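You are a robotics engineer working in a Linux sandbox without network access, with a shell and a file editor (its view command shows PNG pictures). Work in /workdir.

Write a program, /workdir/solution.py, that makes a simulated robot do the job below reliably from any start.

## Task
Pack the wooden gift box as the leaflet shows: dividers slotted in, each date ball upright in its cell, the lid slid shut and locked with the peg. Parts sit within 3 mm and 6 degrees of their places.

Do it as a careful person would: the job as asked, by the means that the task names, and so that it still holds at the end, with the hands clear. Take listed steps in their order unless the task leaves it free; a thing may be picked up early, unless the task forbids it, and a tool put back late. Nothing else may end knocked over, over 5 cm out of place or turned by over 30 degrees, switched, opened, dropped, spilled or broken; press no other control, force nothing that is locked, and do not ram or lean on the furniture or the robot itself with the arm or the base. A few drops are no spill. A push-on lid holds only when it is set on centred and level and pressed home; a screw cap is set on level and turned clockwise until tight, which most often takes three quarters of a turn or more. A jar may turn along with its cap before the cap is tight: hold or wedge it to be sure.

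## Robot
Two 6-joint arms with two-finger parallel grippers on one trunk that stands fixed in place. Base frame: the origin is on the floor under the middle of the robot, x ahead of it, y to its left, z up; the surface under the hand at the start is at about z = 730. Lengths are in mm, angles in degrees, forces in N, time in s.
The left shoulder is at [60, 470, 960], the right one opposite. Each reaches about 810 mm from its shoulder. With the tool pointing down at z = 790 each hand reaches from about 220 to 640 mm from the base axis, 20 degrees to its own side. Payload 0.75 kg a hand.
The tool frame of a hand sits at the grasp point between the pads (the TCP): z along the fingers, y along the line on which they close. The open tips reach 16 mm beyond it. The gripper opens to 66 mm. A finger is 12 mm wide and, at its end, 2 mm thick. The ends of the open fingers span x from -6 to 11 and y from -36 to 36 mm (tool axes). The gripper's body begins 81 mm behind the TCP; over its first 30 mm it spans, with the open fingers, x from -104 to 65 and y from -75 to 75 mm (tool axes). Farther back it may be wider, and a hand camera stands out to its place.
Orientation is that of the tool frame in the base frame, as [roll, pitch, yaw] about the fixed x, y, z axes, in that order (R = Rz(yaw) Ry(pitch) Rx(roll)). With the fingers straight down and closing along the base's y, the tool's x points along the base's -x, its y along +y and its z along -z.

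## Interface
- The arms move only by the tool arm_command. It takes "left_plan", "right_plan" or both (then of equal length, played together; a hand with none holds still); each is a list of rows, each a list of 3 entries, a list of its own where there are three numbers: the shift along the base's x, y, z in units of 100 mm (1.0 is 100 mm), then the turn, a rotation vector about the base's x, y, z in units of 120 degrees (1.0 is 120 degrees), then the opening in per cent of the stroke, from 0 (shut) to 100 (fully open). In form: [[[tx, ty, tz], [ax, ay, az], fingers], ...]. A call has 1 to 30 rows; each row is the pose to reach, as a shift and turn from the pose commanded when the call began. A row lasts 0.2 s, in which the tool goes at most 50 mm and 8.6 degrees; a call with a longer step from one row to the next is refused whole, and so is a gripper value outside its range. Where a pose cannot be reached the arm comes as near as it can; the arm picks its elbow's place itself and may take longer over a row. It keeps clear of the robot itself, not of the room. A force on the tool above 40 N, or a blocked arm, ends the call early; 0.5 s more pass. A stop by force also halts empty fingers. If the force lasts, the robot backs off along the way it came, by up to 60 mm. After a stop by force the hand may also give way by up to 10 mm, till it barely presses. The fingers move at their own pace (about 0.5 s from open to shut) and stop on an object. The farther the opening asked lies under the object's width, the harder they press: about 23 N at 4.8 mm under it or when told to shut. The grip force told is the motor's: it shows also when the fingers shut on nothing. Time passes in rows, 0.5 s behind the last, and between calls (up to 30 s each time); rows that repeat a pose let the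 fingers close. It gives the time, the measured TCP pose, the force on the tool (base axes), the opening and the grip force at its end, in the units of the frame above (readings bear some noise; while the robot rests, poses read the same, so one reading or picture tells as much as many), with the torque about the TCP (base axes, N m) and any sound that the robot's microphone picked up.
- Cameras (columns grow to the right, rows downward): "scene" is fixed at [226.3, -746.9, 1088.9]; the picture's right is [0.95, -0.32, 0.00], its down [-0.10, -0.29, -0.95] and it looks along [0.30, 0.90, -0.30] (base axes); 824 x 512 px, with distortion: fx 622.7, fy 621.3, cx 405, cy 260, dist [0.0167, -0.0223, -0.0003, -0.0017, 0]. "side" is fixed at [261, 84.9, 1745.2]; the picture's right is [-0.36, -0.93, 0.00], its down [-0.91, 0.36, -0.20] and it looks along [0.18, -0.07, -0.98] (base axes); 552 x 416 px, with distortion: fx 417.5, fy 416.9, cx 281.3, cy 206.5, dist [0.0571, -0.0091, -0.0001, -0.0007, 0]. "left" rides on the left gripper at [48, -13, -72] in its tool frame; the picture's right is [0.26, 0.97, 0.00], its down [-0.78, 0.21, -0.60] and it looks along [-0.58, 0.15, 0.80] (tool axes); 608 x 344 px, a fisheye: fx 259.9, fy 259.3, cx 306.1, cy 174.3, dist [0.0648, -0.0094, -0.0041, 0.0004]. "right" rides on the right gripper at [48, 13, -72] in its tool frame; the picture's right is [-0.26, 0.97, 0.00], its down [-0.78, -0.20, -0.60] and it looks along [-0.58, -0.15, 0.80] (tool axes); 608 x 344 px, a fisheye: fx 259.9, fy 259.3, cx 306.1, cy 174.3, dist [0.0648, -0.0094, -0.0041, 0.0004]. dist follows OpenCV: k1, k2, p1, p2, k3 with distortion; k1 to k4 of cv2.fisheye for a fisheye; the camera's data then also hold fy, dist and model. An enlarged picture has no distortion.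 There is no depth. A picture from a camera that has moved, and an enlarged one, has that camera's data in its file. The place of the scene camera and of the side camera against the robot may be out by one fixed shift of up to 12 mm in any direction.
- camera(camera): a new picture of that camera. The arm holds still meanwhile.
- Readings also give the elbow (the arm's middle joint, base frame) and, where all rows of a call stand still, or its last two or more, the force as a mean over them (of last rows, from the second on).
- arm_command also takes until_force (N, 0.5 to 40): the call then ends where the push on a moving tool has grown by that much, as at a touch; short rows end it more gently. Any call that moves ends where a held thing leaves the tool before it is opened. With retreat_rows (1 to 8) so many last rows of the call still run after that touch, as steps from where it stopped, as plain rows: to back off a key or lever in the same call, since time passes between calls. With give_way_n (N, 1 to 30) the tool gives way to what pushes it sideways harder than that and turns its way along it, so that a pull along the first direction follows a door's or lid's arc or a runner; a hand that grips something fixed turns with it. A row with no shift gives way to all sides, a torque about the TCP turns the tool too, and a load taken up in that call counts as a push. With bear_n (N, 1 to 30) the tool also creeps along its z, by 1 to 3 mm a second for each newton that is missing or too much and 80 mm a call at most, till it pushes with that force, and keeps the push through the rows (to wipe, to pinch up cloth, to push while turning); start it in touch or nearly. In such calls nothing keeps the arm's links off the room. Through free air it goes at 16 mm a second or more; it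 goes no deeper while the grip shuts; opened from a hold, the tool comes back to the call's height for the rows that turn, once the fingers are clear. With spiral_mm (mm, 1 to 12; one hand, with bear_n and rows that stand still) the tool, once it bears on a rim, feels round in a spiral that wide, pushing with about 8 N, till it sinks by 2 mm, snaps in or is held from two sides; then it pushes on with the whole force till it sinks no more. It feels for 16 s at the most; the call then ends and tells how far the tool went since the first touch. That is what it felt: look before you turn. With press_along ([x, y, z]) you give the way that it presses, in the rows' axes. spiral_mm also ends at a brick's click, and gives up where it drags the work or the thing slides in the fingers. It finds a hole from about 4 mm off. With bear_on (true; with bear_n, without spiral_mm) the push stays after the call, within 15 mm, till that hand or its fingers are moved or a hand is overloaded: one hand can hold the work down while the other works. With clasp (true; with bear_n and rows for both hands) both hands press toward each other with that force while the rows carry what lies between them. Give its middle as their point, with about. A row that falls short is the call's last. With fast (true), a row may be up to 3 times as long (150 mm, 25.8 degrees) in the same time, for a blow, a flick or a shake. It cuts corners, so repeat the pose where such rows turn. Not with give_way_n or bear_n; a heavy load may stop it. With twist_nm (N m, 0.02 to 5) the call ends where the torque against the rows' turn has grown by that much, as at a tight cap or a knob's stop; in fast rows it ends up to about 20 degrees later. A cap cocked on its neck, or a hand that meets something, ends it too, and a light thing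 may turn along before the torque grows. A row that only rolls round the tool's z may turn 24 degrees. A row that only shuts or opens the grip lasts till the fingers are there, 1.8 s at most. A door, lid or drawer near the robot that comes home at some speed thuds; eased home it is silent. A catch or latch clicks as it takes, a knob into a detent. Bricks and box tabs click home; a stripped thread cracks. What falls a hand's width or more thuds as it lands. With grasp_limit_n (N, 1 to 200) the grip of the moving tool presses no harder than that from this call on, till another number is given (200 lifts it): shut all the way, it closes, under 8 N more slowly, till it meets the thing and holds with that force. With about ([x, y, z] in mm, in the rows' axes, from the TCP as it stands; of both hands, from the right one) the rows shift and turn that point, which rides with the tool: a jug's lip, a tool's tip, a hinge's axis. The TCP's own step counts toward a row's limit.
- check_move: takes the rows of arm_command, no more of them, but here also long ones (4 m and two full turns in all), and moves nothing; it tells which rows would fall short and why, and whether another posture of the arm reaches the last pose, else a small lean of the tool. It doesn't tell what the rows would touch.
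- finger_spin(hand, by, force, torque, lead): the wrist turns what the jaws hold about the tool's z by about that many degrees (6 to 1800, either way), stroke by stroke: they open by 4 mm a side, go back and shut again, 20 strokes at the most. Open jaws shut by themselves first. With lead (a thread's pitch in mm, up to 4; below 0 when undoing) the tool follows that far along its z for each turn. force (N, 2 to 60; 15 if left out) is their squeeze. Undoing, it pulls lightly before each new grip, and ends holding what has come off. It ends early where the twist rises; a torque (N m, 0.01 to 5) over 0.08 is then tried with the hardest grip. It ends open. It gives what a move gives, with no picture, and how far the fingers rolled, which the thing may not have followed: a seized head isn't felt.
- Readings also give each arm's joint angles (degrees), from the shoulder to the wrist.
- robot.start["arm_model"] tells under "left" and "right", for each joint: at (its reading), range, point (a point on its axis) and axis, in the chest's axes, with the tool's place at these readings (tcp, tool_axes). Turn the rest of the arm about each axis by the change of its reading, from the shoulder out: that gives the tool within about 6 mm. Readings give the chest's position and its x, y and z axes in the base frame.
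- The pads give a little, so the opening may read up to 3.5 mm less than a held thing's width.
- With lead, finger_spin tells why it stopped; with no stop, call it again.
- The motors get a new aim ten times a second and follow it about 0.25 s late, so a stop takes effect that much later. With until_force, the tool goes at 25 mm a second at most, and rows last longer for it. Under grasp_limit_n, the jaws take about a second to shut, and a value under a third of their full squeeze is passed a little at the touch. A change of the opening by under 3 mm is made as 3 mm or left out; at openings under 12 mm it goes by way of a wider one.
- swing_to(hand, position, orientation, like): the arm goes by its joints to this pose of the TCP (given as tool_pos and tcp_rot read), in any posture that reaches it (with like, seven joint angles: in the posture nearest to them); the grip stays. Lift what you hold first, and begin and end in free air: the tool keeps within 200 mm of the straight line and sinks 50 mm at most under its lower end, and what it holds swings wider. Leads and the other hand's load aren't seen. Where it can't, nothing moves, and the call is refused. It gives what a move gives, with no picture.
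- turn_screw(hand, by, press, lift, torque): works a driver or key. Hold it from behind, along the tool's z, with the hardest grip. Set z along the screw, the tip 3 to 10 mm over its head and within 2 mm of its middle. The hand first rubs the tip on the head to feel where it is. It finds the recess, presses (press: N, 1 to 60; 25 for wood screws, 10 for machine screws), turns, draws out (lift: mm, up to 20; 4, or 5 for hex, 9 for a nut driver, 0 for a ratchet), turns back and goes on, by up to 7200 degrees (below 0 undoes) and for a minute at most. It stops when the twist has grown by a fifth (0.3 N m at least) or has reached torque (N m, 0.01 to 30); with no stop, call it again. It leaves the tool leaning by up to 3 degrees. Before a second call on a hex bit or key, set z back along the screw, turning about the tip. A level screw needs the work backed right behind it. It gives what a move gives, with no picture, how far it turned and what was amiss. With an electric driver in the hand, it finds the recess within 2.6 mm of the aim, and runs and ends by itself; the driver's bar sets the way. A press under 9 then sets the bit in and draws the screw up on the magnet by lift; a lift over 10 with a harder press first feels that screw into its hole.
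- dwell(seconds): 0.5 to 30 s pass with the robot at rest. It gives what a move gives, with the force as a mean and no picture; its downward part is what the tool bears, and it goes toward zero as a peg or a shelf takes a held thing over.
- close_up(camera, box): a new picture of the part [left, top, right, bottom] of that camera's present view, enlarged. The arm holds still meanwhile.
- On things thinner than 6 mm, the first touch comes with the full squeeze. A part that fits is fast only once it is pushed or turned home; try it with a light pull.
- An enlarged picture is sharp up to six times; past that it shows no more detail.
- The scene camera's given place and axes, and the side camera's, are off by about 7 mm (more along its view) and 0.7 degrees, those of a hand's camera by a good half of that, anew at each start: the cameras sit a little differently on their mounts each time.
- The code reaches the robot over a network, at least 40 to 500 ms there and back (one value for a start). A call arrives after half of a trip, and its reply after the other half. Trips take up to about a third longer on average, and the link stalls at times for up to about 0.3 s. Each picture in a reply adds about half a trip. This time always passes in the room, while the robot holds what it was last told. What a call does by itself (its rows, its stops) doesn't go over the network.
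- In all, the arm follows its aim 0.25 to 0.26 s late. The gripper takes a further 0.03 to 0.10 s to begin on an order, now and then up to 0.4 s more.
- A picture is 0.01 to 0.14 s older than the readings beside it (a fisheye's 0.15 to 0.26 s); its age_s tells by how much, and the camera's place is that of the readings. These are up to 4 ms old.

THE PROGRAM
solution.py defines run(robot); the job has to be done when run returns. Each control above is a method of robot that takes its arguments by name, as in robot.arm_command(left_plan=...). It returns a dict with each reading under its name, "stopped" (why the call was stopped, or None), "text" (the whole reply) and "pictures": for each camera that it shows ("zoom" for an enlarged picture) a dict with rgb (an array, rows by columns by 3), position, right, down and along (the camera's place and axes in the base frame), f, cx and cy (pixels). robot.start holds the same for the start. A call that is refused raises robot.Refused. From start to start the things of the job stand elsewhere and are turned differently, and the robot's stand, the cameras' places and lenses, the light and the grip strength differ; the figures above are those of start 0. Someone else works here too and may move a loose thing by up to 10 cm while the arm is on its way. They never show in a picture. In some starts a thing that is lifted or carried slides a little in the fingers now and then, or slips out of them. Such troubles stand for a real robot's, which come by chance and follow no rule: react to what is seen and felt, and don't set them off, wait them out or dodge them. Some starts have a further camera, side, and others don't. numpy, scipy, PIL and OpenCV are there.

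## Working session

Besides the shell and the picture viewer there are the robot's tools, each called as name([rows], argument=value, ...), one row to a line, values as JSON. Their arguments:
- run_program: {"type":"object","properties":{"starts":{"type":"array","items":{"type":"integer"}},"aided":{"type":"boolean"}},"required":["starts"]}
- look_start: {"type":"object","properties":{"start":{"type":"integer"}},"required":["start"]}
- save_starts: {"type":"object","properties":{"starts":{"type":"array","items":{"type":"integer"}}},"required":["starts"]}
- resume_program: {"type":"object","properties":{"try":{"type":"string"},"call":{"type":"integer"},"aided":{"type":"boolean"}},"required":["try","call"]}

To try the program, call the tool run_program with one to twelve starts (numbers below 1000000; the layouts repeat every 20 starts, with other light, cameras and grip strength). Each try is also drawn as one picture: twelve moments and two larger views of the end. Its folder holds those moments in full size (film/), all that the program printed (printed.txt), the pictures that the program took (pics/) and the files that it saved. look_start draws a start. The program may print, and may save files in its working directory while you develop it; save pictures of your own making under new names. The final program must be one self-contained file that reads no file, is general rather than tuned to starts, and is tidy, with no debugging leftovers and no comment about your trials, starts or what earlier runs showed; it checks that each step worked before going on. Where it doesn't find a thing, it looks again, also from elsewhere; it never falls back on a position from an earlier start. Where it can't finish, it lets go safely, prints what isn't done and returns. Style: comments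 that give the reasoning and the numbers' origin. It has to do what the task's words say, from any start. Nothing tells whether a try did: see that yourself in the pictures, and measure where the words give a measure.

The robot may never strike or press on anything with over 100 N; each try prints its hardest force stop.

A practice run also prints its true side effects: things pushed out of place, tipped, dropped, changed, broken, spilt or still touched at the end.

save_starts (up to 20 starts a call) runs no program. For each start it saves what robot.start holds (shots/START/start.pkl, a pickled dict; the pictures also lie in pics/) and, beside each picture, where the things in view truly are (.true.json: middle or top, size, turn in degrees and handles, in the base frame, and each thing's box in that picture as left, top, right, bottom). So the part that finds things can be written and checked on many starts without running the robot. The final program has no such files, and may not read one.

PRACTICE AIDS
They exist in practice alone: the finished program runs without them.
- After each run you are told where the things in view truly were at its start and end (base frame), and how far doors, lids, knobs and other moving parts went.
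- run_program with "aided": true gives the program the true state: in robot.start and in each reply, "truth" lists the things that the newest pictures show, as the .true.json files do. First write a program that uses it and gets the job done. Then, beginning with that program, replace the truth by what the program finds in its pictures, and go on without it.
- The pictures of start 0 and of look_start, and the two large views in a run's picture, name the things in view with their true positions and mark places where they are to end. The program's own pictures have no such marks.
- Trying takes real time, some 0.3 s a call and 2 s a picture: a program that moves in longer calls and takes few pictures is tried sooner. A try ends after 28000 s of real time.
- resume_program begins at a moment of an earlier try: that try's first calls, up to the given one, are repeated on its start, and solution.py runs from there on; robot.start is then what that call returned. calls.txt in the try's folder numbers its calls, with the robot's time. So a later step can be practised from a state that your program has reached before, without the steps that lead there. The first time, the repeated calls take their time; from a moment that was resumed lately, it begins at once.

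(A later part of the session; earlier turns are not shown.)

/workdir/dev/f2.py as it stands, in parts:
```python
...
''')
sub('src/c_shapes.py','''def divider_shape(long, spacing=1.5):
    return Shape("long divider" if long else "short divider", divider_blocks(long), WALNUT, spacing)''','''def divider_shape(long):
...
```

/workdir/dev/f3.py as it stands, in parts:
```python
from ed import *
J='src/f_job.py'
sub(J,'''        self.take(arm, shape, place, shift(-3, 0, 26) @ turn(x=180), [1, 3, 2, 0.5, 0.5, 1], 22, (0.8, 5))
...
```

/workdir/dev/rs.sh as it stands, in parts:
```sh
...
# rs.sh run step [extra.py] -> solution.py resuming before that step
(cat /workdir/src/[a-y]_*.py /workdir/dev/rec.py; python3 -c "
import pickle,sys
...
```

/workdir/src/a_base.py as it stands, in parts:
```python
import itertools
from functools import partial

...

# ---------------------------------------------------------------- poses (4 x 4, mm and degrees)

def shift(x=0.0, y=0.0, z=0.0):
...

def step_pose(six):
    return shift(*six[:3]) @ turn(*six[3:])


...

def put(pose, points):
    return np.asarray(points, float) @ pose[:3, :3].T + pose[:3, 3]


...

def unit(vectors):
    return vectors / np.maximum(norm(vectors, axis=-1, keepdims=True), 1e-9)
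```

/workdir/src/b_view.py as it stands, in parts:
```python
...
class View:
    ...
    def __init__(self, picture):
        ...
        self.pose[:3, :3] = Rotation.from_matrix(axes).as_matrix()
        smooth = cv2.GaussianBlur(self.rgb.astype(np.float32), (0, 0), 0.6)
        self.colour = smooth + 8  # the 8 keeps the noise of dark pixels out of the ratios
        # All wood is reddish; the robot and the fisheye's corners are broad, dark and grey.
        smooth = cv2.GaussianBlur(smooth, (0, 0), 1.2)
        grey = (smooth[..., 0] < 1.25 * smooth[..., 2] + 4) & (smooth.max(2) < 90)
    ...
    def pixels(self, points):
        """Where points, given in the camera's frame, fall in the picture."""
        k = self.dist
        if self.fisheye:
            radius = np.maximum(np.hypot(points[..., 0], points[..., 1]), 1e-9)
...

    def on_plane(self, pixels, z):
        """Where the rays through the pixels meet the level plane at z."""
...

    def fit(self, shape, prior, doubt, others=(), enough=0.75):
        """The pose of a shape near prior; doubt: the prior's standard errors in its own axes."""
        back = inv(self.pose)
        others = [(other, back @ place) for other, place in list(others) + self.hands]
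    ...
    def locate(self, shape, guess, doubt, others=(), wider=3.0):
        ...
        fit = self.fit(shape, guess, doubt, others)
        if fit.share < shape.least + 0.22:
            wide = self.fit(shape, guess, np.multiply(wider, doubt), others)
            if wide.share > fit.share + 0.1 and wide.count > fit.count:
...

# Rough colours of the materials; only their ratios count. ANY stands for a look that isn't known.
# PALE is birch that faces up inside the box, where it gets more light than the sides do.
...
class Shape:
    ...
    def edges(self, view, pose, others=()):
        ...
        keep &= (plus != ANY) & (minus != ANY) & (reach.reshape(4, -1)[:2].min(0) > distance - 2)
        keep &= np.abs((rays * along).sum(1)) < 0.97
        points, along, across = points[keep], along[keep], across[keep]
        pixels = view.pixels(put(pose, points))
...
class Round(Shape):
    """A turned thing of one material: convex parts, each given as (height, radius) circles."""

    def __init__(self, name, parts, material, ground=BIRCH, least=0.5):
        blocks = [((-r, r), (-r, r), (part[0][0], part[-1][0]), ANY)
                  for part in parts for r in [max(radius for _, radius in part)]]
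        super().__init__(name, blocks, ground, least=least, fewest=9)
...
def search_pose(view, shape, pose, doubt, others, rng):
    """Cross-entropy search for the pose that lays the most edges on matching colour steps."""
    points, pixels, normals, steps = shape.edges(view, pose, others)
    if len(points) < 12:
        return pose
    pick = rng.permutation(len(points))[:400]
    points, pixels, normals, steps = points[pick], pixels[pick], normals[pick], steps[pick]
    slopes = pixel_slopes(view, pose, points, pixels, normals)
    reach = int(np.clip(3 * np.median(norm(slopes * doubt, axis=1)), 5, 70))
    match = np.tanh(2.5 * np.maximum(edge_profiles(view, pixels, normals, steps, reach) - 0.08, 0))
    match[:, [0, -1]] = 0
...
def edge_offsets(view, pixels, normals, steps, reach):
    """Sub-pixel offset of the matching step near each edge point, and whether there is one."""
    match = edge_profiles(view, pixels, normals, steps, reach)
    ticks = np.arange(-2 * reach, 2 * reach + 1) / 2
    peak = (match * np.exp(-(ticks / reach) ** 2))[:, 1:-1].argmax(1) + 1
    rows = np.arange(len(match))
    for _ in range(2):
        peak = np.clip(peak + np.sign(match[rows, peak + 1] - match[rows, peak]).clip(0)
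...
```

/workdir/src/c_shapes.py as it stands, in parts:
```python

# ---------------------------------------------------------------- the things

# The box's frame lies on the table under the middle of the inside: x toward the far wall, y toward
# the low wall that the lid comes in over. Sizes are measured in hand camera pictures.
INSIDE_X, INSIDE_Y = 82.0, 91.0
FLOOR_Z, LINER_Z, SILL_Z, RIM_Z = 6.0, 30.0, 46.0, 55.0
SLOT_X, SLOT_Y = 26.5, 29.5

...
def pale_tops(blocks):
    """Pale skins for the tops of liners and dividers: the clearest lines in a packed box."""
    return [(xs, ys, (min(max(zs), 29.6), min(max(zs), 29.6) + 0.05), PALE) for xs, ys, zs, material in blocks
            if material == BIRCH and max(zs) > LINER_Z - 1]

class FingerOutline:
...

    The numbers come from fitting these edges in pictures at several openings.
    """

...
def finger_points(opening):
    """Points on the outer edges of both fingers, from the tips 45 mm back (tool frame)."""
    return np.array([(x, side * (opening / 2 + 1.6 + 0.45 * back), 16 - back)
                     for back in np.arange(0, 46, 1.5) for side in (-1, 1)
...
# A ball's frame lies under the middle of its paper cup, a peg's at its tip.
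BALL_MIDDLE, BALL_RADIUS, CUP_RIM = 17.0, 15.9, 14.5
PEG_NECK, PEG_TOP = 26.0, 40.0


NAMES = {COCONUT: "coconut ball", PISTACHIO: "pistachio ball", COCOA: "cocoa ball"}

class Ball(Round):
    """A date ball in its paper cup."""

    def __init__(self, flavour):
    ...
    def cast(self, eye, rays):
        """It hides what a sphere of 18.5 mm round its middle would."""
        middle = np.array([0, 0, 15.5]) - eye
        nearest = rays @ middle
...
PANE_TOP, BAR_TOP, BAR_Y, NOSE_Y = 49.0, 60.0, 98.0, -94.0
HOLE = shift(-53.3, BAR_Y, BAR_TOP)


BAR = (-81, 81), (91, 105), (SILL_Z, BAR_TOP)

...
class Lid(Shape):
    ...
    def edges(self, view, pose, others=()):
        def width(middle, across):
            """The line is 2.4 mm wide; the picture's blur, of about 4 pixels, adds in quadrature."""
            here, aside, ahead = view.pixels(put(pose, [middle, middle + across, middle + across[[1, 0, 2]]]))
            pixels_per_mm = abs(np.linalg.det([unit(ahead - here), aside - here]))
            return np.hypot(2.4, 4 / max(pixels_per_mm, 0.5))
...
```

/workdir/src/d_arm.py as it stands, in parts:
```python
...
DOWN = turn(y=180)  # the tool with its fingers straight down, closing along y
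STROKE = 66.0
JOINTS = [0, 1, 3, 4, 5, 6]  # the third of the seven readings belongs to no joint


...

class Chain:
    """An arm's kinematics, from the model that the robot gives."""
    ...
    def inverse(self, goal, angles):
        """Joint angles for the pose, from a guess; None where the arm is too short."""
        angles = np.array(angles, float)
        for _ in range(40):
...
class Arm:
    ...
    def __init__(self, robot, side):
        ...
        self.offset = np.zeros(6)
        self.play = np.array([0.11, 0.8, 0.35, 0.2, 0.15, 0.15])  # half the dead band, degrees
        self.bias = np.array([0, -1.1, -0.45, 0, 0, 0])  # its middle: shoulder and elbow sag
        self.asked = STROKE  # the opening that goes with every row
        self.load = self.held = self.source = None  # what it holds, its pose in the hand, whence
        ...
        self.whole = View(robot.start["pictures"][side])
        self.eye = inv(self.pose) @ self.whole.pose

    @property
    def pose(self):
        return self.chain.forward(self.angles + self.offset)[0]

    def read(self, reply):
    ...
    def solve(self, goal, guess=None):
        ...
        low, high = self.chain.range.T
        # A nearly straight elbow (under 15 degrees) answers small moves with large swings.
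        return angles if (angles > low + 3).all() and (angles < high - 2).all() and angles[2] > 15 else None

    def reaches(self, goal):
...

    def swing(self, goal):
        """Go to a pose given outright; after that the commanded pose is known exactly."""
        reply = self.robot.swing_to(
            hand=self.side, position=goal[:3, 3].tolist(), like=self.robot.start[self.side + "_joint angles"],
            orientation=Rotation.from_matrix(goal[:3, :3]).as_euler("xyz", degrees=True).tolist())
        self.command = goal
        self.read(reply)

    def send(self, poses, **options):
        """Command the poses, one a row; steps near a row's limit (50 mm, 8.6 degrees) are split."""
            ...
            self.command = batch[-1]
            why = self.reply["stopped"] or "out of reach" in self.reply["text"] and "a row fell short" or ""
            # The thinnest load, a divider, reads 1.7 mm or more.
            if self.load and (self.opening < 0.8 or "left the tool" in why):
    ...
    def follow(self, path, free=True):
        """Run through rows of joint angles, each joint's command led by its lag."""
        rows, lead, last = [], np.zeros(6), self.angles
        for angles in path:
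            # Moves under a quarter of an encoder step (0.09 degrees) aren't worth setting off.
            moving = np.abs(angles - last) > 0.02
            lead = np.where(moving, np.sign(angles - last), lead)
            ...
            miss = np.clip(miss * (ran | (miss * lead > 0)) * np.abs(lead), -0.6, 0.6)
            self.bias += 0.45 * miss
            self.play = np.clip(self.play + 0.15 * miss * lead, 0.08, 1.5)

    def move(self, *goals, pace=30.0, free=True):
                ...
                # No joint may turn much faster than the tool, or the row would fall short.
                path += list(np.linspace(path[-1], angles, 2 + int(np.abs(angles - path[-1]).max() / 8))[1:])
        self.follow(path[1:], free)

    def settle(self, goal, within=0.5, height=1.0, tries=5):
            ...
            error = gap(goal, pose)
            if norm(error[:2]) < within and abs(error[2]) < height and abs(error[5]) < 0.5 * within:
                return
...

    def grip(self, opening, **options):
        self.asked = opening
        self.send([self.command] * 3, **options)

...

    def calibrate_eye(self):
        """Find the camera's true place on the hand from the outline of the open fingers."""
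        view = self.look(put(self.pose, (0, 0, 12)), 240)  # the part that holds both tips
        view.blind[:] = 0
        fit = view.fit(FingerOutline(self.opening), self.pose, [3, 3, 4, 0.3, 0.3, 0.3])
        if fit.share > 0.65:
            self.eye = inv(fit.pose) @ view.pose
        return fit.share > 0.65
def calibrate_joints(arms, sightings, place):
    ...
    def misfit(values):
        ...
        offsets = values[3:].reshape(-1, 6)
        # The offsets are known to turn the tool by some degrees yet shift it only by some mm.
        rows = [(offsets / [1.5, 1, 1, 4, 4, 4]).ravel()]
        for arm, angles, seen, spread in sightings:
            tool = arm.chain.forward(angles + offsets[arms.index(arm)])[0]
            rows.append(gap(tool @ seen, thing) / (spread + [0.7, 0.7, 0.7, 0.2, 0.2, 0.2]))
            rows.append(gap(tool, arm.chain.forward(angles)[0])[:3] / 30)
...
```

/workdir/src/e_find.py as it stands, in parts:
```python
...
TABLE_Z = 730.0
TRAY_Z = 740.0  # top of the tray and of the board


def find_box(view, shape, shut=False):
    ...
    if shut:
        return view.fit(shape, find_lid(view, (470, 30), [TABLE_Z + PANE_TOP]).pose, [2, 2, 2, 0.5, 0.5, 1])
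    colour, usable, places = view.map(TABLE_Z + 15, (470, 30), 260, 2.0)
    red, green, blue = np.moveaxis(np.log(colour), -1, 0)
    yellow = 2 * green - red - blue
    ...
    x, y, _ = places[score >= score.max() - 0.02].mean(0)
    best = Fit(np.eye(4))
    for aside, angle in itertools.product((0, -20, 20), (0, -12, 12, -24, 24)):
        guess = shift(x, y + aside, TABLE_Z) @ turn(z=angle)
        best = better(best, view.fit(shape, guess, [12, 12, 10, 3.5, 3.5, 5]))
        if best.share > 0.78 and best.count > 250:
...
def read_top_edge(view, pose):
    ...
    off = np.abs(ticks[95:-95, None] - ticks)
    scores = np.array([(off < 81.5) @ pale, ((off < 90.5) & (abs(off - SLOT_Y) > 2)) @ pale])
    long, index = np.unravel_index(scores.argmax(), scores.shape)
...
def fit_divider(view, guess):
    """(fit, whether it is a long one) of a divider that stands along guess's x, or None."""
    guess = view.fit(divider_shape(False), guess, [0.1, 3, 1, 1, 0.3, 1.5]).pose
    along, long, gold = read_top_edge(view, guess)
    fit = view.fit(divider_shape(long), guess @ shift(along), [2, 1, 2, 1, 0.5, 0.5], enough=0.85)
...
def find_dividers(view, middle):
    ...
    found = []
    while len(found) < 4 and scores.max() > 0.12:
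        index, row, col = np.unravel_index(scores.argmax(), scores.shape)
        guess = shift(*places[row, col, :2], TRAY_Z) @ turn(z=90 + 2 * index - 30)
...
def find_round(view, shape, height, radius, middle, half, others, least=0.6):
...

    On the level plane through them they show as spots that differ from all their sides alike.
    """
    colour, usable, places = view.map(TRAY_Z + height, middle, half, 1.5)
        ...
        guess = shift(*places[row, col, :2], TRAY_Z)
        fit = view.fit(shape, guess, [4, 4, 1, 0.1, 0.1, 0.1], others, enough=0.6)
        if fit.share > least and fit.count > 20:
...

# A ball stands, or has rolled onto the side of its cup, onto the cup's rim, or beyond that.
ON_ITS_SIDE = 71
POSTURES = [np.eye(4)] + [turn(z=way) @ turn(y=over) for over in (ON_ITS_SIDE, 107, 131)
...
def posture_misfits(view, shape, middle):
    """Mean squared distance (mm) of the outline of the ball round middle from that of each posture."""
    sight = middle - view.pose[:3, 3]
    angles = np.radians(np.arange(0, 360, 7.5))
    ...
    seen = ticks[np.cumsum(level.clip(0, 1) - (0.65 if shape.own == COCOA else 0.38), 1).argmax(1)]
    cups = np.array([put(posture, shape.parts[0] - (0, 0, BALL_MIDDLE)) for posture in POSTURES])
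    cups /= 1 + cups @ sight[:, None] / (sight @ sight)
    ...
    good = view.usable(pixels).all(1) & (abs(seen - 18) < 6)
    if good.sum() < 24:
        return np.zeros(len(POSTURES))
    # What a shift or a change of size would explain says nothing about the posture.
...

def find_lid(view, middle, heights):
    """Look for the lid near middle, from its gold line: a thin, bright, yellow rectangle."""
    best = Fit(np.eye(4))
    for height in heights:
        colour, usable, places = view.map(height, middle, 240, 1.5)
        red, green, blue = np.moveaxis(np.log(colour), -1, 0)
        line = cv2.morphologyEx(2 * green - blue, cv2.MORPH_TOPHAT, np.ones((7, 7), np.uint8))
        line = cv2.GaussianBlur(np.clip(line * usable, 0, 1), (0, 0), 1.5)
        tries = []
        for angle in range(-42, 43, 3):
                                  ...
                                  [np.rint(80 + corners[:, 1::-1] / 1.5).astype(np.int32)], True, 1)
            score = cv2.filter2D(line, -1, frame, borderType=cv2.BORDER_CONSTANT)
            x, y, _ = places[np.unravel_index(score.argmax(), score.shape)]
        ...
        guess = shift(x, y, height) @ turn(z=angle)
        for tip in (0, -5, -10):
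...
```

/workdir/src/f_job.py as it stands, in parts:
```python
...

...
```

View /workdir/pics/m.png

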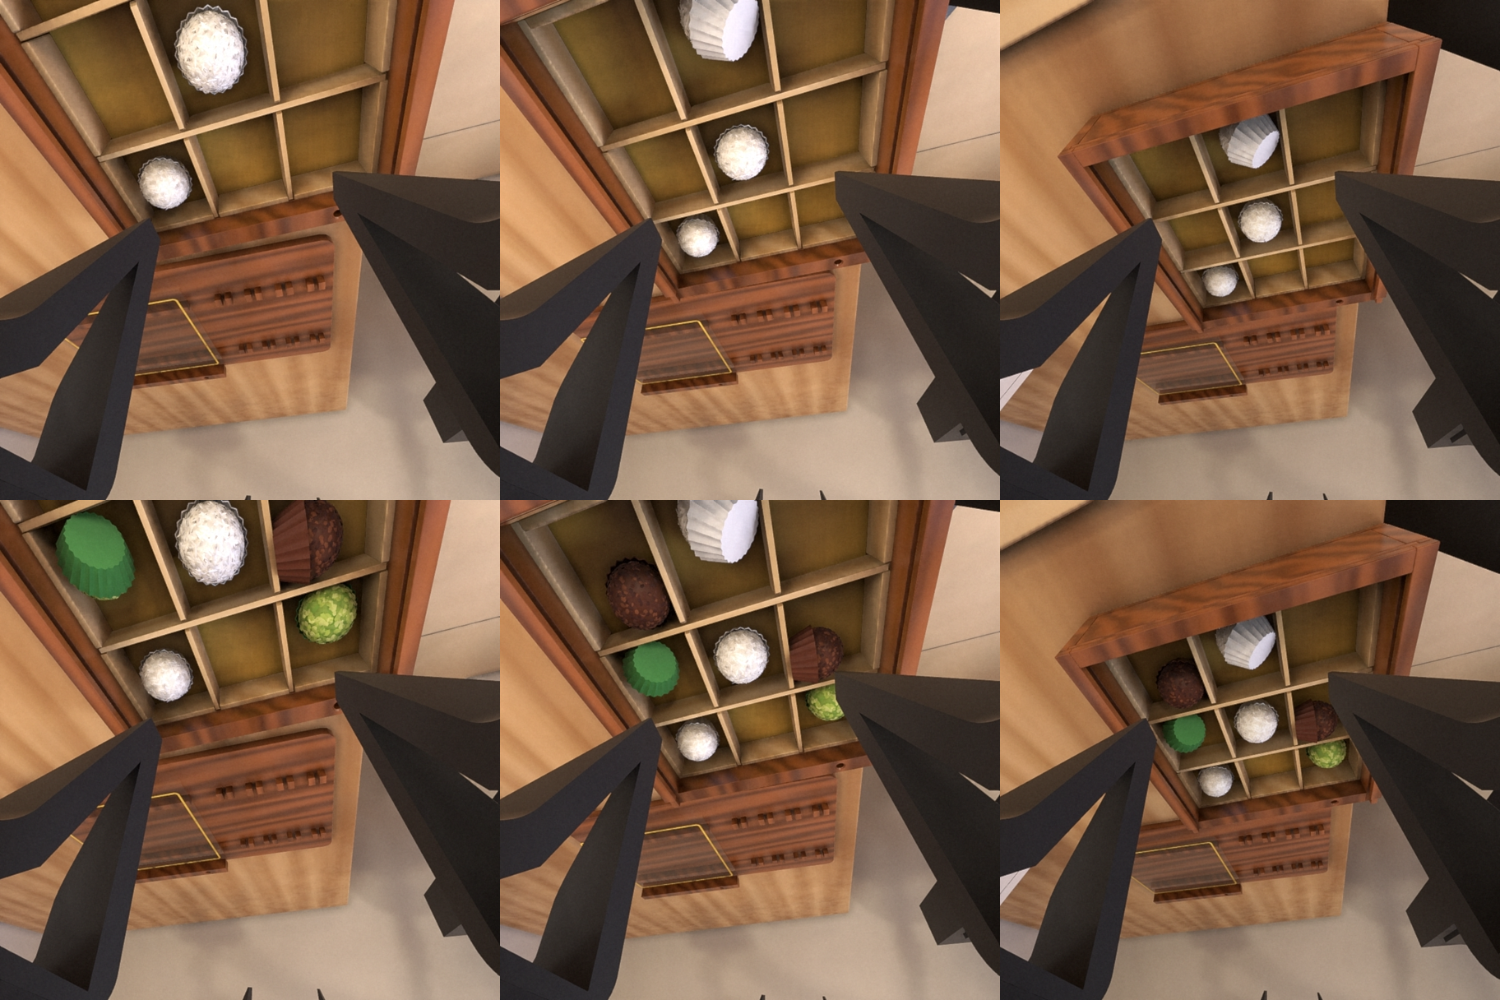

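```bash
cd /workdir && cat > /tmp/e3.py <<'EOF'
import sys; sys.path.insert(0,'/workdir/dev')
from ed import *
between('src/f_job.py','    def take_stray(','    def set_ball_down(','''    def see_cells(self, shapes):
        """Fit from above the ball that shapes gives for each cell; the poses are in the box's frame."""
        arm, fits = self.left, {}
        arm.asked = STROKE
        self.right.move(PARK["right"])
        for column in (1, 0, -1):
            middle = self.box @ cell_pose((0, column))
            arm.move(middle @ aim(0, 25, 120, -90, 10))
            view = arm.look(put(middle, (0, 0, BALL_MIDDLE)))
            self.see_box(view, 2)
            for cell in (cell for cell in shapes if cell[1] == column):
                fits[cell] = better(*(view.fit(shapes[cell], self.box @ cell_pose(cell), [off, off, 0.1, 0.1, 0.1, 0.1],
                                               self.around()[:1], 0.55) for off in (2.5, 6)))
                fits[cell].pose = inv(self.box) @ fits[cell].pose
        return fits

    def take_stray(self, shape):
        """A ball that has slipped may have fallen into any empty cell; if so, lift it out."""
        cells = itertools.product((-1, 0, 1), repeat=2)
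        fits = self.see_cells({cell: shape for cell in cells if cell not in self.balls})
        self.left.move(PARK["left"])
        for cell, fit in sorted(fits.items(), key=lambda item: -item[1].share):
            # The lines of an empty cell mimic a quarter of a ball's outline. A ball has 12 mm of room.
            if fit.share > 0.33 and np.abs(gap(fit.pose, cell_pose(cell))[:2]).max() < 15:
                self.grip_in_cell(self.right, shape, cell, fit.pose)
                self.right.rise(75)
                break

''')
between('src/f_job.py','    def see_balls(','            # The measure is good to about 0.7','''    def check_balls(self):
        for last in (False, False, False, True):
            shapes = {cell: shape for cell, (shape, _) in self.balls.items()}
            self.balls = {cell: (shapes[cell], fit.pose) for cell, fit in self.see_cells(shapes).items()}
''')
sub('src/f_job.py','''gap(at, home) * (0.5, 0.5, 0, 0, 0, 0)) @ shift(z=4)''','''np.clip(gap(at, home) * (0.5, 0.5, 0, 0, 0, 0), -3.5, 3.5)) @ shift(z=4)''')
EOF
python3 /tmp/e3.py; grep -n "see_balls" src/*.py; dev/rs.sh 043_start53 7 dev/drop.py <(echo "UNTIL=17; DROPS={(1,1):(10,-40,68),(-1,-1):(30,-135,68),(-1,1):(-40,10,68),(0,-1):(53,-50,68),(1,-1):(0,45,68),(-1,0):(20,-96,68)}")
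```

```text
resume at call 192
```

resume_program(try="043_start53", call=192, aided=true)

```text
start 53: the program ran to its end; ended at 1909 s after 810 calls; force stops 0; side effects: none; picture: runs/046_start53/film.png
truly, at the start (base frame, mm): wooden gift box middle [519.0, 34.0, 757.0], turned -99.0 degrees; long divider middle [408.0, 298.0, 752.0], turned -92.0 degrees; short divider middle [344.0, 300.0, 752.0], turned -92.0 degrees; long divider middle [440.0, 297.0, 752.0], turned -92.0 degrees; short divider middle [376.0, 299.0, 752.0], turned -92.0 degrees; coconut date ball middle [447.0, -157.0, 756.0], turned -86.0 degrees; coconut date ball middle [452.0, -227.0, 756.0], turned -86.0 degrees; coconut date ball middle [458.0, -297.0, 756.0], turned -86.0 degrees; pistachio date ball middle [522.0, -152.0, 756.0], turned -86.0 degrees; pistachio date ball middle [527.0, -221.0, 756.0], turned -86.0 degrees; pistachio date ball middle [533.0, -291.0, 756.0], turned -86.0 degrees; cocoa date ball middle [596.0, -146.0, 756.0], turned -86.0 degrees; cocoa date ball middle [602.0, -216.0, 756.0], turned -86.0 degrees; cocoa date ball middle [607.0, -285.0, 756.0], turned -86.0 degrees; sliding window lid middle [559.0, 295.0, 757.0], turned -92.0 degrees; brass peg middle [394.0, -317.0, 760.0], turned -86.0 degrees
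truly, at the end (base frame, mm): wooden gift box middle [381.0, 26.0, 757.0], turned -90.0 degrees; long divider middle [355.0, 24.0, 748.0], turned -90.0 degrees; short divider middle [381.0, 54.0, 748.0], turned 0.0 degrees; long divider middle [407.0, 24.0, 748.0], turned -90.0 degrees; short divider middle [381.0, -6.0, 748.0], turned 0.0 degrees; coconut date ball middle [382.0, 23.0, 752.0], turned -124.0 degrees; coconut date ball middle [330.0, -36.0, 752.0], turned -127.0 degrees; coconut date ball middle [435.0, 85.0, 752.0], turned -102.0 degrees; pistachio date ball middle [382.0, -36.0, 752.0], turned 136.0 degrees; pistachio date ball middle [326.0, 81.0, 752.0], turned -93.0 degrees; pistachio date ball middle [433.0, 25.0, 752.0], turned -124.0 degrees; cocoa date ball middle [329.0, 22.0, 752.0], turned -116.0 degrees; cocoa date ball middle [381.0, 83.0, 752.0], turned -161.0 degrees; cocoa date ball middle [434.0, -36.0, 752.0], turned -145.0 degrees; sliding window lid middle [558.0, 295.0, 757.0], turned -92.0 degrees; brass peg middle [395.0, -319.0, 760.0], turned -86.0 degrees
Trouble with a coconut ball: test drop.
Trouble with a coconut ball: the right arm was stopped: the coconut ball has slipped out.
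Trouble with a coconut ball: the right arm was stopped: the coconut ball has slipped out.
Trouble with a coconut ball: test drop.
Trouble with a pistachio ball: test drop.
Trouble with a pistachio ball: test drop.
Trouble with a cocoa ball: the right arm doesn't reach [375.  73. 827.].
Trouble with a cocoa ball: test drop.
```

```bash
cd /workdir && grep "STEP\|PRINT\|grip right 0\|grip_in_cell.*F\|MISFIT\|RESULT\|STOP" runs/046_start53/log.txt | cut -c1-150 | head -90; grep TRUTHS runs/046_start53/log.txt | python3 -c "
import sys
for l in sys.stdin:
    T=eval(l.split('TRUTHS')[1]); print(l.split()[0],[(t[0][:6],t[1],t[3]) for t in T if 'ball' in t[0] and (t[3] or t[1][2]!=756 )])" | cut -c1-400 | head
```

```text
192 STEP 7 a coconut ball t=0
MISFIT coconut ball 0.0 0.0 0
MISFIT coconut ball 0.2 0.49 75
212 grip right 0 -> 32.3 3.6
217 PRINT Trouble with a coconut ball: test drop.
243 grip right 0 -> 31.9 2.9
244 STOP arm_command stopped in row 3 (right hand): the held thing left the tool; the commanded pose is now the measured one
244 PRINT Trouble with a coconut ball: the right arm was stopped: the coconut ball has slipped out.
270 grip right 0 -> 31.0 4.2
272 STOP arm_command stopped in row 5 (right hand): the held thing left the tool; the commanded pose is now the measured one
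272 PRINT Trouble with a coconut ball: the right arm was stopped: the coconut ball has slipped out.
MISFIT coconut ball 0.21 0.51 74
304 grip right 0 -> 32.8 3.4
322 STEP 8 a coconut ball t=611
MISFIT coconut ball 0.2 0.54 75
334 grip right 0 -> 33.0 3.1
351 STEP 9 a coconut ball t=661
MISFIT coconut ball 0.66 0.32 78
363 grip right 0 -> 31.9 2.5
MISFIT coconut ball 1.09 0.48 5
383 grip right 0 -> 32.1 2.7
MISFIT coconut ball 0.2 0.61 73
402 grip right 0 -> 33.2 2.4
407 PRINT Trouble with a coconut ball: test drop.
MISFIT coconut ball 0.15 0.4 78
440 grip right 0 -> 32.8 3.1
458 STEP 10 a pistachio ball t=875
MISFIT pistachio ball 0.16 0.46 73
474 grip right 0 -> 32.1 3.4
479 PRINT Trouble with a pistachio ball: test drop.
508 grip right 0 -> 33.2 2.5
MISFIT pistachio ball 1.12 0.53 54
526 grip right 0 -> 32.1 3.6
MISFIT pistachio ball 0.82 0.19 21
546 grip right 0 -> 32.3 3.4
MISFIT pistachio ball 0.16 0.54 73
566 grip right 0 -> 32.3 3.8
580 grip right 0 -> 32.8 3.0
589 STEP 11 a pistachio ball t=1128
MISFIT pistachio ball 0.14 0.52 74
602 grip right 0 -> 33.0 3.2
607 PRINT Trouble with a pistachio ball: test drop.
637 grip right 0 -> 31.5 4.2
MISFIT pistachio ball 0.15 0.45 107
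655 grip right 0 -> 32.1 3.1
676 STEP 12 a pistachio ball t=1298
MISFIT pistachio ball 1.78 1.04 10
691 grip right 0 -> 32.8 4.2
MISFIT pistachio ball 0.93 0.74 24
712 grip right 0 -> 31.9 3.1
MISFIT pistachio ball 0.13 0.46 73
732 grip right 0 -> 33.0 2.8
752 STEP 13 a cocoa ball t=1446
MISFIT cocoa ball 0.18 0.47 72
765 grip right 0 -> 31.9 3.4
767 PRINT Trouble with a cocoa ball: the right arm doesn't reach [375.  73. 827.].
MISFIT cocoa ball 0.15 0.46 75
793 grip right 0 -> 31.9 3.8
805 STEP 14 a cocoa ball t=1543
MISFIT cocoa ball 0.16 0.48 73
817 grip right 0 -> 32.6 3.3
822 PRINT Trouble with a cocoa ball: test drop.
MISFIT cocoa ball 0.12 0.35 74
858 grip right 0 -> 33.2 2.5
876 grip right 0 -> 33.2 2.5
885 grip right 0 -> 33.2 2.7
894 STEP 15 a cocoa ball t=1695
MISFIT cocoa ball 0.7 0.55 65
912 grip right 0 -> 31.9 4.3
MISFIT cocoa ball 0.75 0.22 22
930 grip right 0 -> 31.2 3.6
MISFIT cocoa ball 0.41 0.7 107
949 grip right 0 -> 32.1 4.2
967 STEP 16 checking the balls t=1843
999 RESULT box [381.0, 26.0] 0.0 coco+0+0 1.0,-0.5,0 | coco+0+1 0.0,0.5,0 | coco+1+1 1.0,2.5,0 | coco+1-1 0.0,-0.5,0 | coco-1+0 1.0,-1.5,0 | coco-1-1 
1002 RESULT box [381.0, 26.0] 0.0 coco+0+0 1.0,-0.5,0 | coco+0+1 0.0,0.5,0 | coco+1+1 1.0,2.5,0 | coco+1-1 0.0,-0.5,0 | coco-1+0 1.0,-1.5,0 | coco-1-1
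218 [('coconu', [375.0, -39.0, 752.0], 149)]
245 [('coconu', [376.0, -40.0, 752.0], 106)]
273 [('coconu', [405.0, -104.0, 746.0], 115)]
408 [('coconu', [382.0, 26.0, 752.0], 0), ('coconu', [411.0, -101.0, 746.0], 0), ('coconu', [435.0, 87.0, 752.0], 0)]
480 [('coconu', [382.0, 25.0, 752.0], 0), ('coconu', [329.0, -34.0, 752.0], 0), ('coconu', [435.0, 86.0, 752.0], 0), ('pistac', [326.0, 18.0, 752.0], 107)]
608 [('coconu', [382.0, 24.0, 752.0], 0), ('coconu', [330.0, -35.0, 752.0], 0), ('coconu', [435.0, 85.0, 752.0], 0), ('pistac', [433.0, -27.0, 752.0], 0), ('pistac', [326.0, 81.0, 752.0], 0), ('pistac', [404.0, -101.0, 746.0], 71)]
768 [('coconu', [382.0, 24.0, 752.0], 0), ('coconu', [330.0, -35.0, 752.0], 0), ('coconu', [435.0, 85.0, 752.0], 0), ('pistac', [382.0, -36.0, 752.0], 0), ('pistac', [326.0, 81.0, 752.0], 0), ('pistac', [434.0, 24.0, 752.0], 0), ('cocoa ', [605.0, -284.0, 814.0], 1)]
823 [('coconu', [382.0, 24.0, 752.0], 0), ('coconu', [330.0, -36.0, 752.0], 0), ('coconu', [435.0, 85.0, 752.0], 0), ('pistac', [382.0, -36.0, 752.0], 0), ('pistac', [326.0, 81.0, 752.0], 0), ('pistac', [434.0, 24.0, 752.0], 0), ('cocoa ', [386.0, -106.0, 746.0], 107), ('cocoa ', [434.0, -36.0, 752.0], 0)]
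999 [('coconu', [382.0, 23.0, 752.0], 0), ('coconu', [330.0, -36.0, 752.0], 0), ('coconu', [435.0, 85.0, 752.0], 0), ('pistac', [382.0, -36.0, 752.0], 0), ('pistac', [326.0, 81.0, 752.0], 0), ('pistac', [433.0, 25.0, 752.0], 0), ('cocoa ', [329.0, 22.0, 752.0], 0), ('cocoa ', [381.0, 83.0, 752.0], 0), ('cocoa ', [434.0, -36.0, 752.0], 0)]
1002 [('coconu', [382.0, 23.0, 752.0], 0), ('coconu', [330.0, -36.0, 752.0], 0), ('coconu', [435.0, 85.0, 752.0], 0), ('pistac', [382.0, -36.0, 752.0], 0), ('pistac', [326.0, 81.0, 752.0], 0), ('pistac', [433.0, 25.0, 752.0], 0), ('cocoa ', [329.0, 22.0, 752.0], 0), ('cocoa ', [381.0, 83.0, 752.0], 0), ('cocoa ', [434.0, -36.0, 752.0], 0)]
```

```bash
cd /workdir && cp -r src old/src_v6 && grep -n "on_plane\|\.rays(" src/*.py | cut -c1-120; cat > /tmp/e4.py <<'EOF'
import sys; sys.path.insert(0,'/workdir/dev')
from ed import *
A,B,C,D,E=['src/'+n+'.py' for n in ('a_base','b_view','c_shapes','d_arm','e_find')]
sub(A,'import itertools\n','''"""Pack the gift box as its leaflet shows: dividers, date balls, lid and peg.

The parts fit more finely than the arms move: a divider has 0.5 mm of play, while the joint readings
put a fingertip some mm and degrees off. So nothing is placed by the readings alone. The edges of a
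model of each thing are fitted to the hand cameras' pictures, the held part and the box in the same
picture, and the arm is steered by the difference.

The box is first drawn to where both arms reach all of it. The left arm then slots in the dividers
and the lid, the right arm sets the balls and the peg, and the idle hand lends its camera. Every
step ends with a look that checks it. Trouble of any kind ends a step: the hands get clear, the box
is found anew, and the step goes on from what is then seen and held.

Lengths are in mm and angles in degrees. Poses are 4 x 4 matrices, in the base frame unless another
is named. The things' sizes and colours are measured in enlarged hand camera pictures.
"""
import itertools
''')
sub(A,'''poses (4 x 4, mm and degrees)
''','''poses

''')
sub(A,'''def step_pose(six):
''','''def step_pose(six):
    """The pose of a shift and a rotation vector."""
''')
sub(A,'''def put(pose, points):
''','''def put(pose, points):
    """Points that are given in a pose's frame, in its parent's."""
''')
sub(A,'''def unit(vectors):''','''def slack(side, height=0.1, tip=0.1, spin=0.1):
    """How far an expected pose may be off: standard errors along and about its own three axes."""
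    return np.array([side, side, height, tip, tip, spin])


def unit(vectors):''')

sub(B,'pictures\n\nclass View','pictures\n\n\nclass View')
sub(B,'''        smooth = cv2.GaussianBlur(self.rgb.astype(np.float32), (0, 0), 0.6)
''','''        smooth = cv2.GaussianBlur(self.rgb.astype(np.float32), (0, 0), 0.6)  # against the grain
''')
sub(B,'''        # All wood is reddish; the robot and the fisheye's corners are broad, dark and grey.
''','''        # All wood has 1.6 times as much red as blue, or more. What is broad, dark and grey instead
        # is the robot or a corner of the fisheye.
''')
sub(B,'''        """Where points, given in the camera's frame, fall in the picture."""
        k = self.dist
''','''        """Where points, given in the camera's frame, fall in the picture (OpenCV's lens models).

        The polynomials are cut off well outside the picture, where they would fold back into it.
        """
        k = self.dist
''')
between(B,'    def on_plane(','    def fit(self','''    def middle(self, z):
        """Where the camera's axis meets the level plane at z."""
        return self.pose[:3, 3] + self.pose[:3, 2] * (z - self.pose[2, 3]) / self.pose[2, 2]

''')
sub(B,'''        """The pose of a shape near prior; doubt: the prior's standard errors in its own axes."""
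''','''        """The Fit of a shape near prior, whose standard errors in its own axes are doubt.

        others holds (shape, pose) of the things that may stand before or behind it.
        """
''')
sub(B,'''        if fit.share < shape.least + 0.22:
''','''        # A fit that has caught on a neighbouring edge still finds a bit more than the least share.
        if fit.share < shape.least + 0.22:
''')
sub(B,'''# Rough colours of the materials; only their ratios count. ANY stands for a look that isn't known.''',
'''# Rough RGB of the materials; only their ratios count. ANY stands for a look that isn't known.''')
sub(B,'''        keep &= np.abs((rays * along).sum(1)) < 0.97
''','''        keep &= np.abs((rays * along).sum(1)) < 0.97  # an edge seen end-on has no clear direction
''')
sub(B,'''    """A turned thing of one material: convex parts, each given as (height, radius) circles."""
''','''    """A turned thing of one material: convex parts, each given as (height, radius) circles.

    A ninth of an outline's 70 points, spread round it, is enough to place it.
    """
'''.replace('A ninth of an outline\'s 70 points, spread round it, is enough to place it.','Each outline is sampled at 70 points; it has only a place to be found, for which 9 will do.'))
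sub(B,'''    """Cross-entropy search for the pose that lays the most edges on matching colour steps."""
''','''    """Cross-entropy search for the pose that lays the most edges on matching colour steps.

    Each round tries 700 poses and narrows in on the best 45. The steps are blurred as much as the
    tries are still spread, so that a near miss scores too.
    """
''')
sub(B,'''    if len(points) < 12:
        return pose
''','''    if len(points) < 12:  # two for each of the six unknowns
        return pose
''')
sub(B,'''    match = np.tanh(2.5 *''','''    # Wood grain makes steps of up to 0.08 of an edge's; no single strong edge may outvote the rest.
    match = np.tanh(2.5 *''')
sub(B,'''    """Sub-pixel offset of the matching step near each edge point, and whether there is one."""
''','''    """Sub-pixel offset of the matching step near each edge point, and whether there is one.

    The top of a parabola through the nearest peak gives the offset. In shade an edge keeps only
    a fifth of its contrast, so peaks from 0.14 on count.
    """
''')

sub(C,'the things\n\n# The box','the things\n\n# The box')
sub(C,'''# the low wall that the lid comes in over. Sizes are measured in hand camera pictures.
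''','''# the sill, the low wall that the lid comes in over. The dividers' slots are cut into birch liners.
''')
sub(C,'''    The numbers come from fitting these edges in pictures at several openings.
''','''    Their ends, as (x, y beyond the pad, z), are fitted to pictures of the fingers at several openings.
''')
sub(C,'''    """Points on the outer edges of both fingers, from the tips 45 mm back (tool frame)."""
''','''    """Points on the outer edges of both wedge-shaped fingers, from the tips 45 mm back (tool frame)."""
''')
sub(C,'''BALL_MIDDLE, BALL_RADIUS, CUP_RIM = 17.0, 15.9, 14.5
PEG_NECK, PEG_TOP = 26.0, 40.0


NAMES''','''BALL_MIDDLE, BALL_RADIUS, CUP_RIM = 17.0, 15.9, 14.5
PEG_NECK, PEG_TOP = 26.0, 40.0
NAMES''')
sub(C,'''    """A date ball in its paper cup."""
''','''    """A date ball in its paper cup. Crumbs and flutes blur its outline; a third of it has to show."""
''')
sub(C,'''        """It hides what a sphere of 18.5 mm round its middle would."""
''','''        """It hides what a sphere just large enough for ball and cup would."""
''')
sub(C,'''HOLE = shift(-53.3, BAR_Y, BAR_TOP)


BAR =''','''HOLE = shift(-53.3, BAR_Y, BAR_TOP)
BAR =''')
sub(C,'''            here, aside, ahead = view.pixels(put(pose, [middle, middle + across, middle + across[[1, 0, 2]]]))
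''','''            along = across[[1, 0, 2]]
            here, aside, ahead = view.pixels(put(pose, [middle, middle + across, middle + along]))
''')
sub(C,'''    return [(xs, ys, (min(max(zs), 29.6), min(max(zs), 29.6) + 0.05), PALE) for xs, ys, zs, material in blocks
            if material == BIRCH and max(zs) > LINER_Z - 1]''','''    return [(xs, ys, (max(zs), max(zs) + 0.05), PALE) for xs, ys, zs, material in blocks
            if material == BIRCH and max(zs) > LINER_Z - 1]''')

sub(D,'''class Chain:''','''def grasp(x, y, z, yaw=0.0, tilt=0.0, roll=0.0, depth=0.0):
    """As aim, but x, y, z is to lie between the pads, depth mm behind the fingertips."""
    return aim(x, y, z, yaw, tilt, roll) @ shift(z=depth) @ shift(*-TIPS)


class Chain:''')
sub(D,'''STROKE = 66.0
''','''STROKE = 66.0
TIPS = np.array([4.0, 0.0, 16.0])  # the point midway between the fingertips, in the tool's frame
''')
sub(D,'''        """Joint angles for the pose, from a guess; None where the arm is too short."""
''','''        """Joint angles for the pose, by damped Newton steps from a guess; None if out of reach."""
''')
sub(D,'''        self.play = np.array([0.11, 0.8, 0.35, 0.2, 0.15, 0.15])  # half the dead band, degrees
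        self.bias = np.array([0, -1.1, -0.45, 0, 0, 0])  # its middle: shoulder and elbow sag
''','''        # First guesses, from the lag of moving each joint to and fro: half its dead band, and
        # that band's middle, which is off where the arm's weight makes shoulder and elbow sag.
        self.play = np.array([0.11, 0.8, 0.35, 0.2, 0.15, 0.15])
        self.bias = np.array([0, -1.1, -0.45, 0, 0, 0])
''')
sub(D,'''        self.eye = inv(self.pose) @ self.whole.pose
''','''        self.eye = inv(self.pose) @ self.whole.pose  # the camera's pose on the hand
''')
sub(D,'''    def pose(self):
''','''    def pose(self):
        """The tool's true pose, as far as the offsets are known."""
''')
sub(D,'''        # A nearly straight elbow (under 15 degrees) answers small moves with large swings.
        return angles if (angles > low + 3).all() and (angles < high - 2).all() and angles[2] > 15 else None
''','''        within = (angles > low + 3).all() and (angles < high - 2).all()
        # A nearly straight elbow (under 15 degrees) answers small moves with large swings.
        return angles if within and angles[2] > 15 else None
''')
between(D,'    def swing(','    def send(','''    def swing(self, goal):
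        """Go to a pose given outright, in the start's posture; after that the command is known."""
        angles = Rotation.from_matrix(goal[:3, :3]).as_euler("xyz", degrees=True)
        self.read(self.robot.swing_to(hand=self.side, position=goal[:3, 3].tolist(), orientation=angles.tolist(),
                                      like=self.robot.start[self.side + "_joint angles"]))
        self.command = goal

'''.replace('''position=goal[:3, 3].tolist(), orientation=angles.tolist(),
                                      like=self.robot.start[self.side + "_joint angles"]))''','''position=goal[:3, 3].tolist(),
                                      orientation=angles.tolist(), like=posture))''').replace('        self.read(self.robot.swing','        posture = self.robot.start[self.side + "_joint angles"]\n        self.read(self.robot.swing'))
sub(D,'''            why = self.reply["stopped"] or "out of reach" in self.reply["text"] and "a row fell short" or ""
''','''            # A row that falls short ends the call as well, but only the reply's text tells so.
            why = self.reply["stopped"] or ("out of reach" if "out of reach" in self.reply["text"] else "")
''')
sub(D,'''        """Run through rows of joint angles, each joint's command led by its lag."""
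''','''        """Run through rows of joint angles, each joint's command led by its lag.

        free says that the tool touches nothing, so that what it misses by is the joints' doing.
        """
''')
sub(D,'''            self.bias += 0.45 * miss
''','''            # Friction varies from move to move, so only a part of each miss is learnt.
            self.bias += 0.45 * miss
''')
sub(D,'''                path += list(np.linspace(path[-1], angles, 2 + int(np.abs(angles - path[-1]).max() / 8))[1:])
''','''                rows = 1 + int(np.abs(angles - path[-1]).max() / 8)
                path += list(np.linspace(path[-1], angles, rows + 1)[1:])
''')
sub(D,'''            if norm(error[:2]) < within and''','''            # Half a degree of heading shifts the end of a divider or lid by most of a mm.
            if norm(error[:2]) < within and''')
sub(D,'''    def grip(self, opening, **options):
''','''    def grip(self, opening, **options):
        """Open or shut the fingers; three rows are as long as their whole stroke takes."""
''')
sub(D,'''    def calibrate_eye(self):''','''    def peer(self, size=344):
        """An enlarged picture of what is between the fingers and round them."""
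        return self.look(put(self.pose, TIPS), size)

    def calibrate_eye(self):''')
sub(D,'''        view = self.look(put(self.pose, (0, 0, 12)), 240)  # the part that holds both tips
        view.blind[:] = 0
        fit = view.fit(FingerOutline(self.opening), self.pose, [3, 3, 4, 0.3, 0.3, 0.3])
''','''        view = self.look(put(self.pose, (0, 0, 12)), 240)  # the part that holds both tips
        view.blind[:] = 0
        # A hand camera sits about 4 mm and 0.4 degrees off its given place.
        fit = view.fit(FingerOutline(self.opening), self.pose, slack(3, 4, 0.3, 0.3))
''')
sub(D,'''        # The offsets are known to turn the tool by some degrees yet shift it only by some mm.
''','''        # The offsets are known to turn the tool by some degrees yet shift it only by some mm, so
        # they sit mostly in the wrist. The joints' play adds 0.7 mm and 0.2 degrees to a sighting.
''')
sub(D,'(spread + [0.7, 0.7, 0.7, 0.2, 0.2, 0.2]))','(spread + slack(0.7, 0.7, 0.2, 0.2)))')

sub(E,'''TRAY_Z = 740.0  # top of the tray and of the board
''','''TRAY_Z = TABLE_Z + 10  # top of the balls' tray and of the board that the dividers stand on
''')
sub(E,'''        return view.fit(shape, find_lid(view, (470, 30), [TABLE_Z + PANE_TOP]).pose, [2, 2, 2, 0.5, 0.5, 1])
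    colour, usable, places = view.map(TABLE_Z + 15, (470, 30), 260, 2.0)
''','''        return view.fit(shape, find_lid(view, [TABLE_Z + PANE_TOP]).pose, slack(2, 2, 0.5, 1))
    colour, usable, places = view.map(TABLE_Z + 15, view.middle(TABLE_Z), 260, 2.0)
''')
sub(E,'''    best = Fit(np.eye(4))
    for aside, angle in''','''    best = Fit(np.eye(4))
    # The walls hide a strip of the felt, and the arm isn't calibrated yet: hence the wide slack.
    for aside, angle in''')
sub(E,'[12, 12, 10, 3.5, 3.5, 5]','slack(12, 10, 3.5, 5)')
sub(E,'''    scores = np.array([(off < 81.5) @ pale,''','''    # A short divider's top is one pale run; a long one's is longer, and broken by its notches.
    scores = np.array([(off < 81.5) @ pale,''')
sub(E,'''    guess = view.fit(divider_shape(False), guess, [0.1, 3, 1, 1, 0.3, 1.5]).pose
''','''    # Its long edges place it sideways whatever its kind; only then can its top be read.
    guess = view.fit(divider_shape(False), guess, [0.1, 3, 1, 1, 0.3, 1.5]).pose
''')
sub(E,'''    while len(found) < 4 and scores.max() > 0.12:
''','''    # A whole divider scores the ridge's cap of 0.4; one that is mostly hidden still gets a third.
    while len(found) < 4 and scores.max() > 0.12:
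''')
sub(E,'''    On the level plane through them they show as spots that differ from all their sides alike.
''','''    On the level plane at that height over the tray they show as spots of that radius, which differ
    from all their sides alike. The misfit is 0 for such a spot and 1 for plain wood.
''')
sub(E,'[4, 4, 1, 0.1, 0.1, 0.1]','slack(4, 1)')
sub(E,'''# A ball stands, or has rolled onto the side of its cup, onto the cup's rim, or beyond that.
''','''# A ball stands, or has rolled onto the side of its cup, onto the cup's rim, or beyond that; the
# angles are those at which its shape rests on a plane.
''')
sub(E,'''    """Mean squared distance (mm) of the outline of the ball round middle from that of each posture."""
''','''    """How far (mean square, mm) the outline of the ball round middle is from each posture's."""
''')
sub(E,'''    cups = np.array([put(posture''','''    # A posture's outline is the hull of the ball and of its cup, in perspective.
    cups = np.array([put(posture''')
sub(E,'''    if good.sum() < 24:
''','''    if good.mean() < 0.5:
''')
sub(E,'''def find_lid(view, middle, heights):
    """Look for the lid near middle, from its gold line: a thin, bright, yellow rectangle."""
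''','''def find_lid(view, heights):
    """Look for the lid at these heights, by its gold line: a thin, bright, yellow rectangle."""
''')
sub(E,'view.map(height, middle, 240, 1.5)','view.map(height, view.middle(height), 240, 1.5)')
sub(E,'''        line = cv2.morphologyEx(2 * green - blue, cv2.MORPH_TOPHAT, np.ones((7, 7), np.uint8))
        line = cv2.GaussianBlur(np.clip(line * usable, 0, 1), (0, 0), 1.5)
''','''        gold = cv2.morphologyEx(2 * green - blue, cv2.MORPH_TOPHAT, np.ones((7, 7), np.uint8))
        gold = cv2.GaussianBlur(np.clip(gold * usable, 0, 1), (0, 0), 1.5)
''')
sub(E,'cv2.filter2D(line,','cv2.filter2D(gold,')
sub(E,'''        for tip in (0, -5, -10):
''','''        for tip in (0, -5, -10):  # a lid that has slipped may lie with its nose on the box
''')
sub(E,'[5, 5, 4, 2, 2, 2]','slack(5, 4, 2, 2)')
EOF
python3 /tmp/e4.py; head -3 src/b_view.py src/c_shapes.py | cat -A | cut -c1-80; sed -n 28,34p src/a_base.py
```

```text
src/b_view.py:75:    def on_plane(self, pixels, z):
src/b_view.py:77:        rays = self.rays(pixels) @ self.pose[:3, :3].T
src/b_view.py:211:            theirs, their_reach = shape.cast(inv(place)[:3, 3], view.rays(beyond) @ place[:3, :3])
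==> src/b_view.py <==$
$
$
# ---------------------------------------------------------------- pictures$
$
==> src/c_shapes.py <==$
$
$
# ---------------------------------------------------------------- the things$

class Trouble(Exception):
    """A step can't go on as planned."""


# ---------------------------------------------------------------- poses
```

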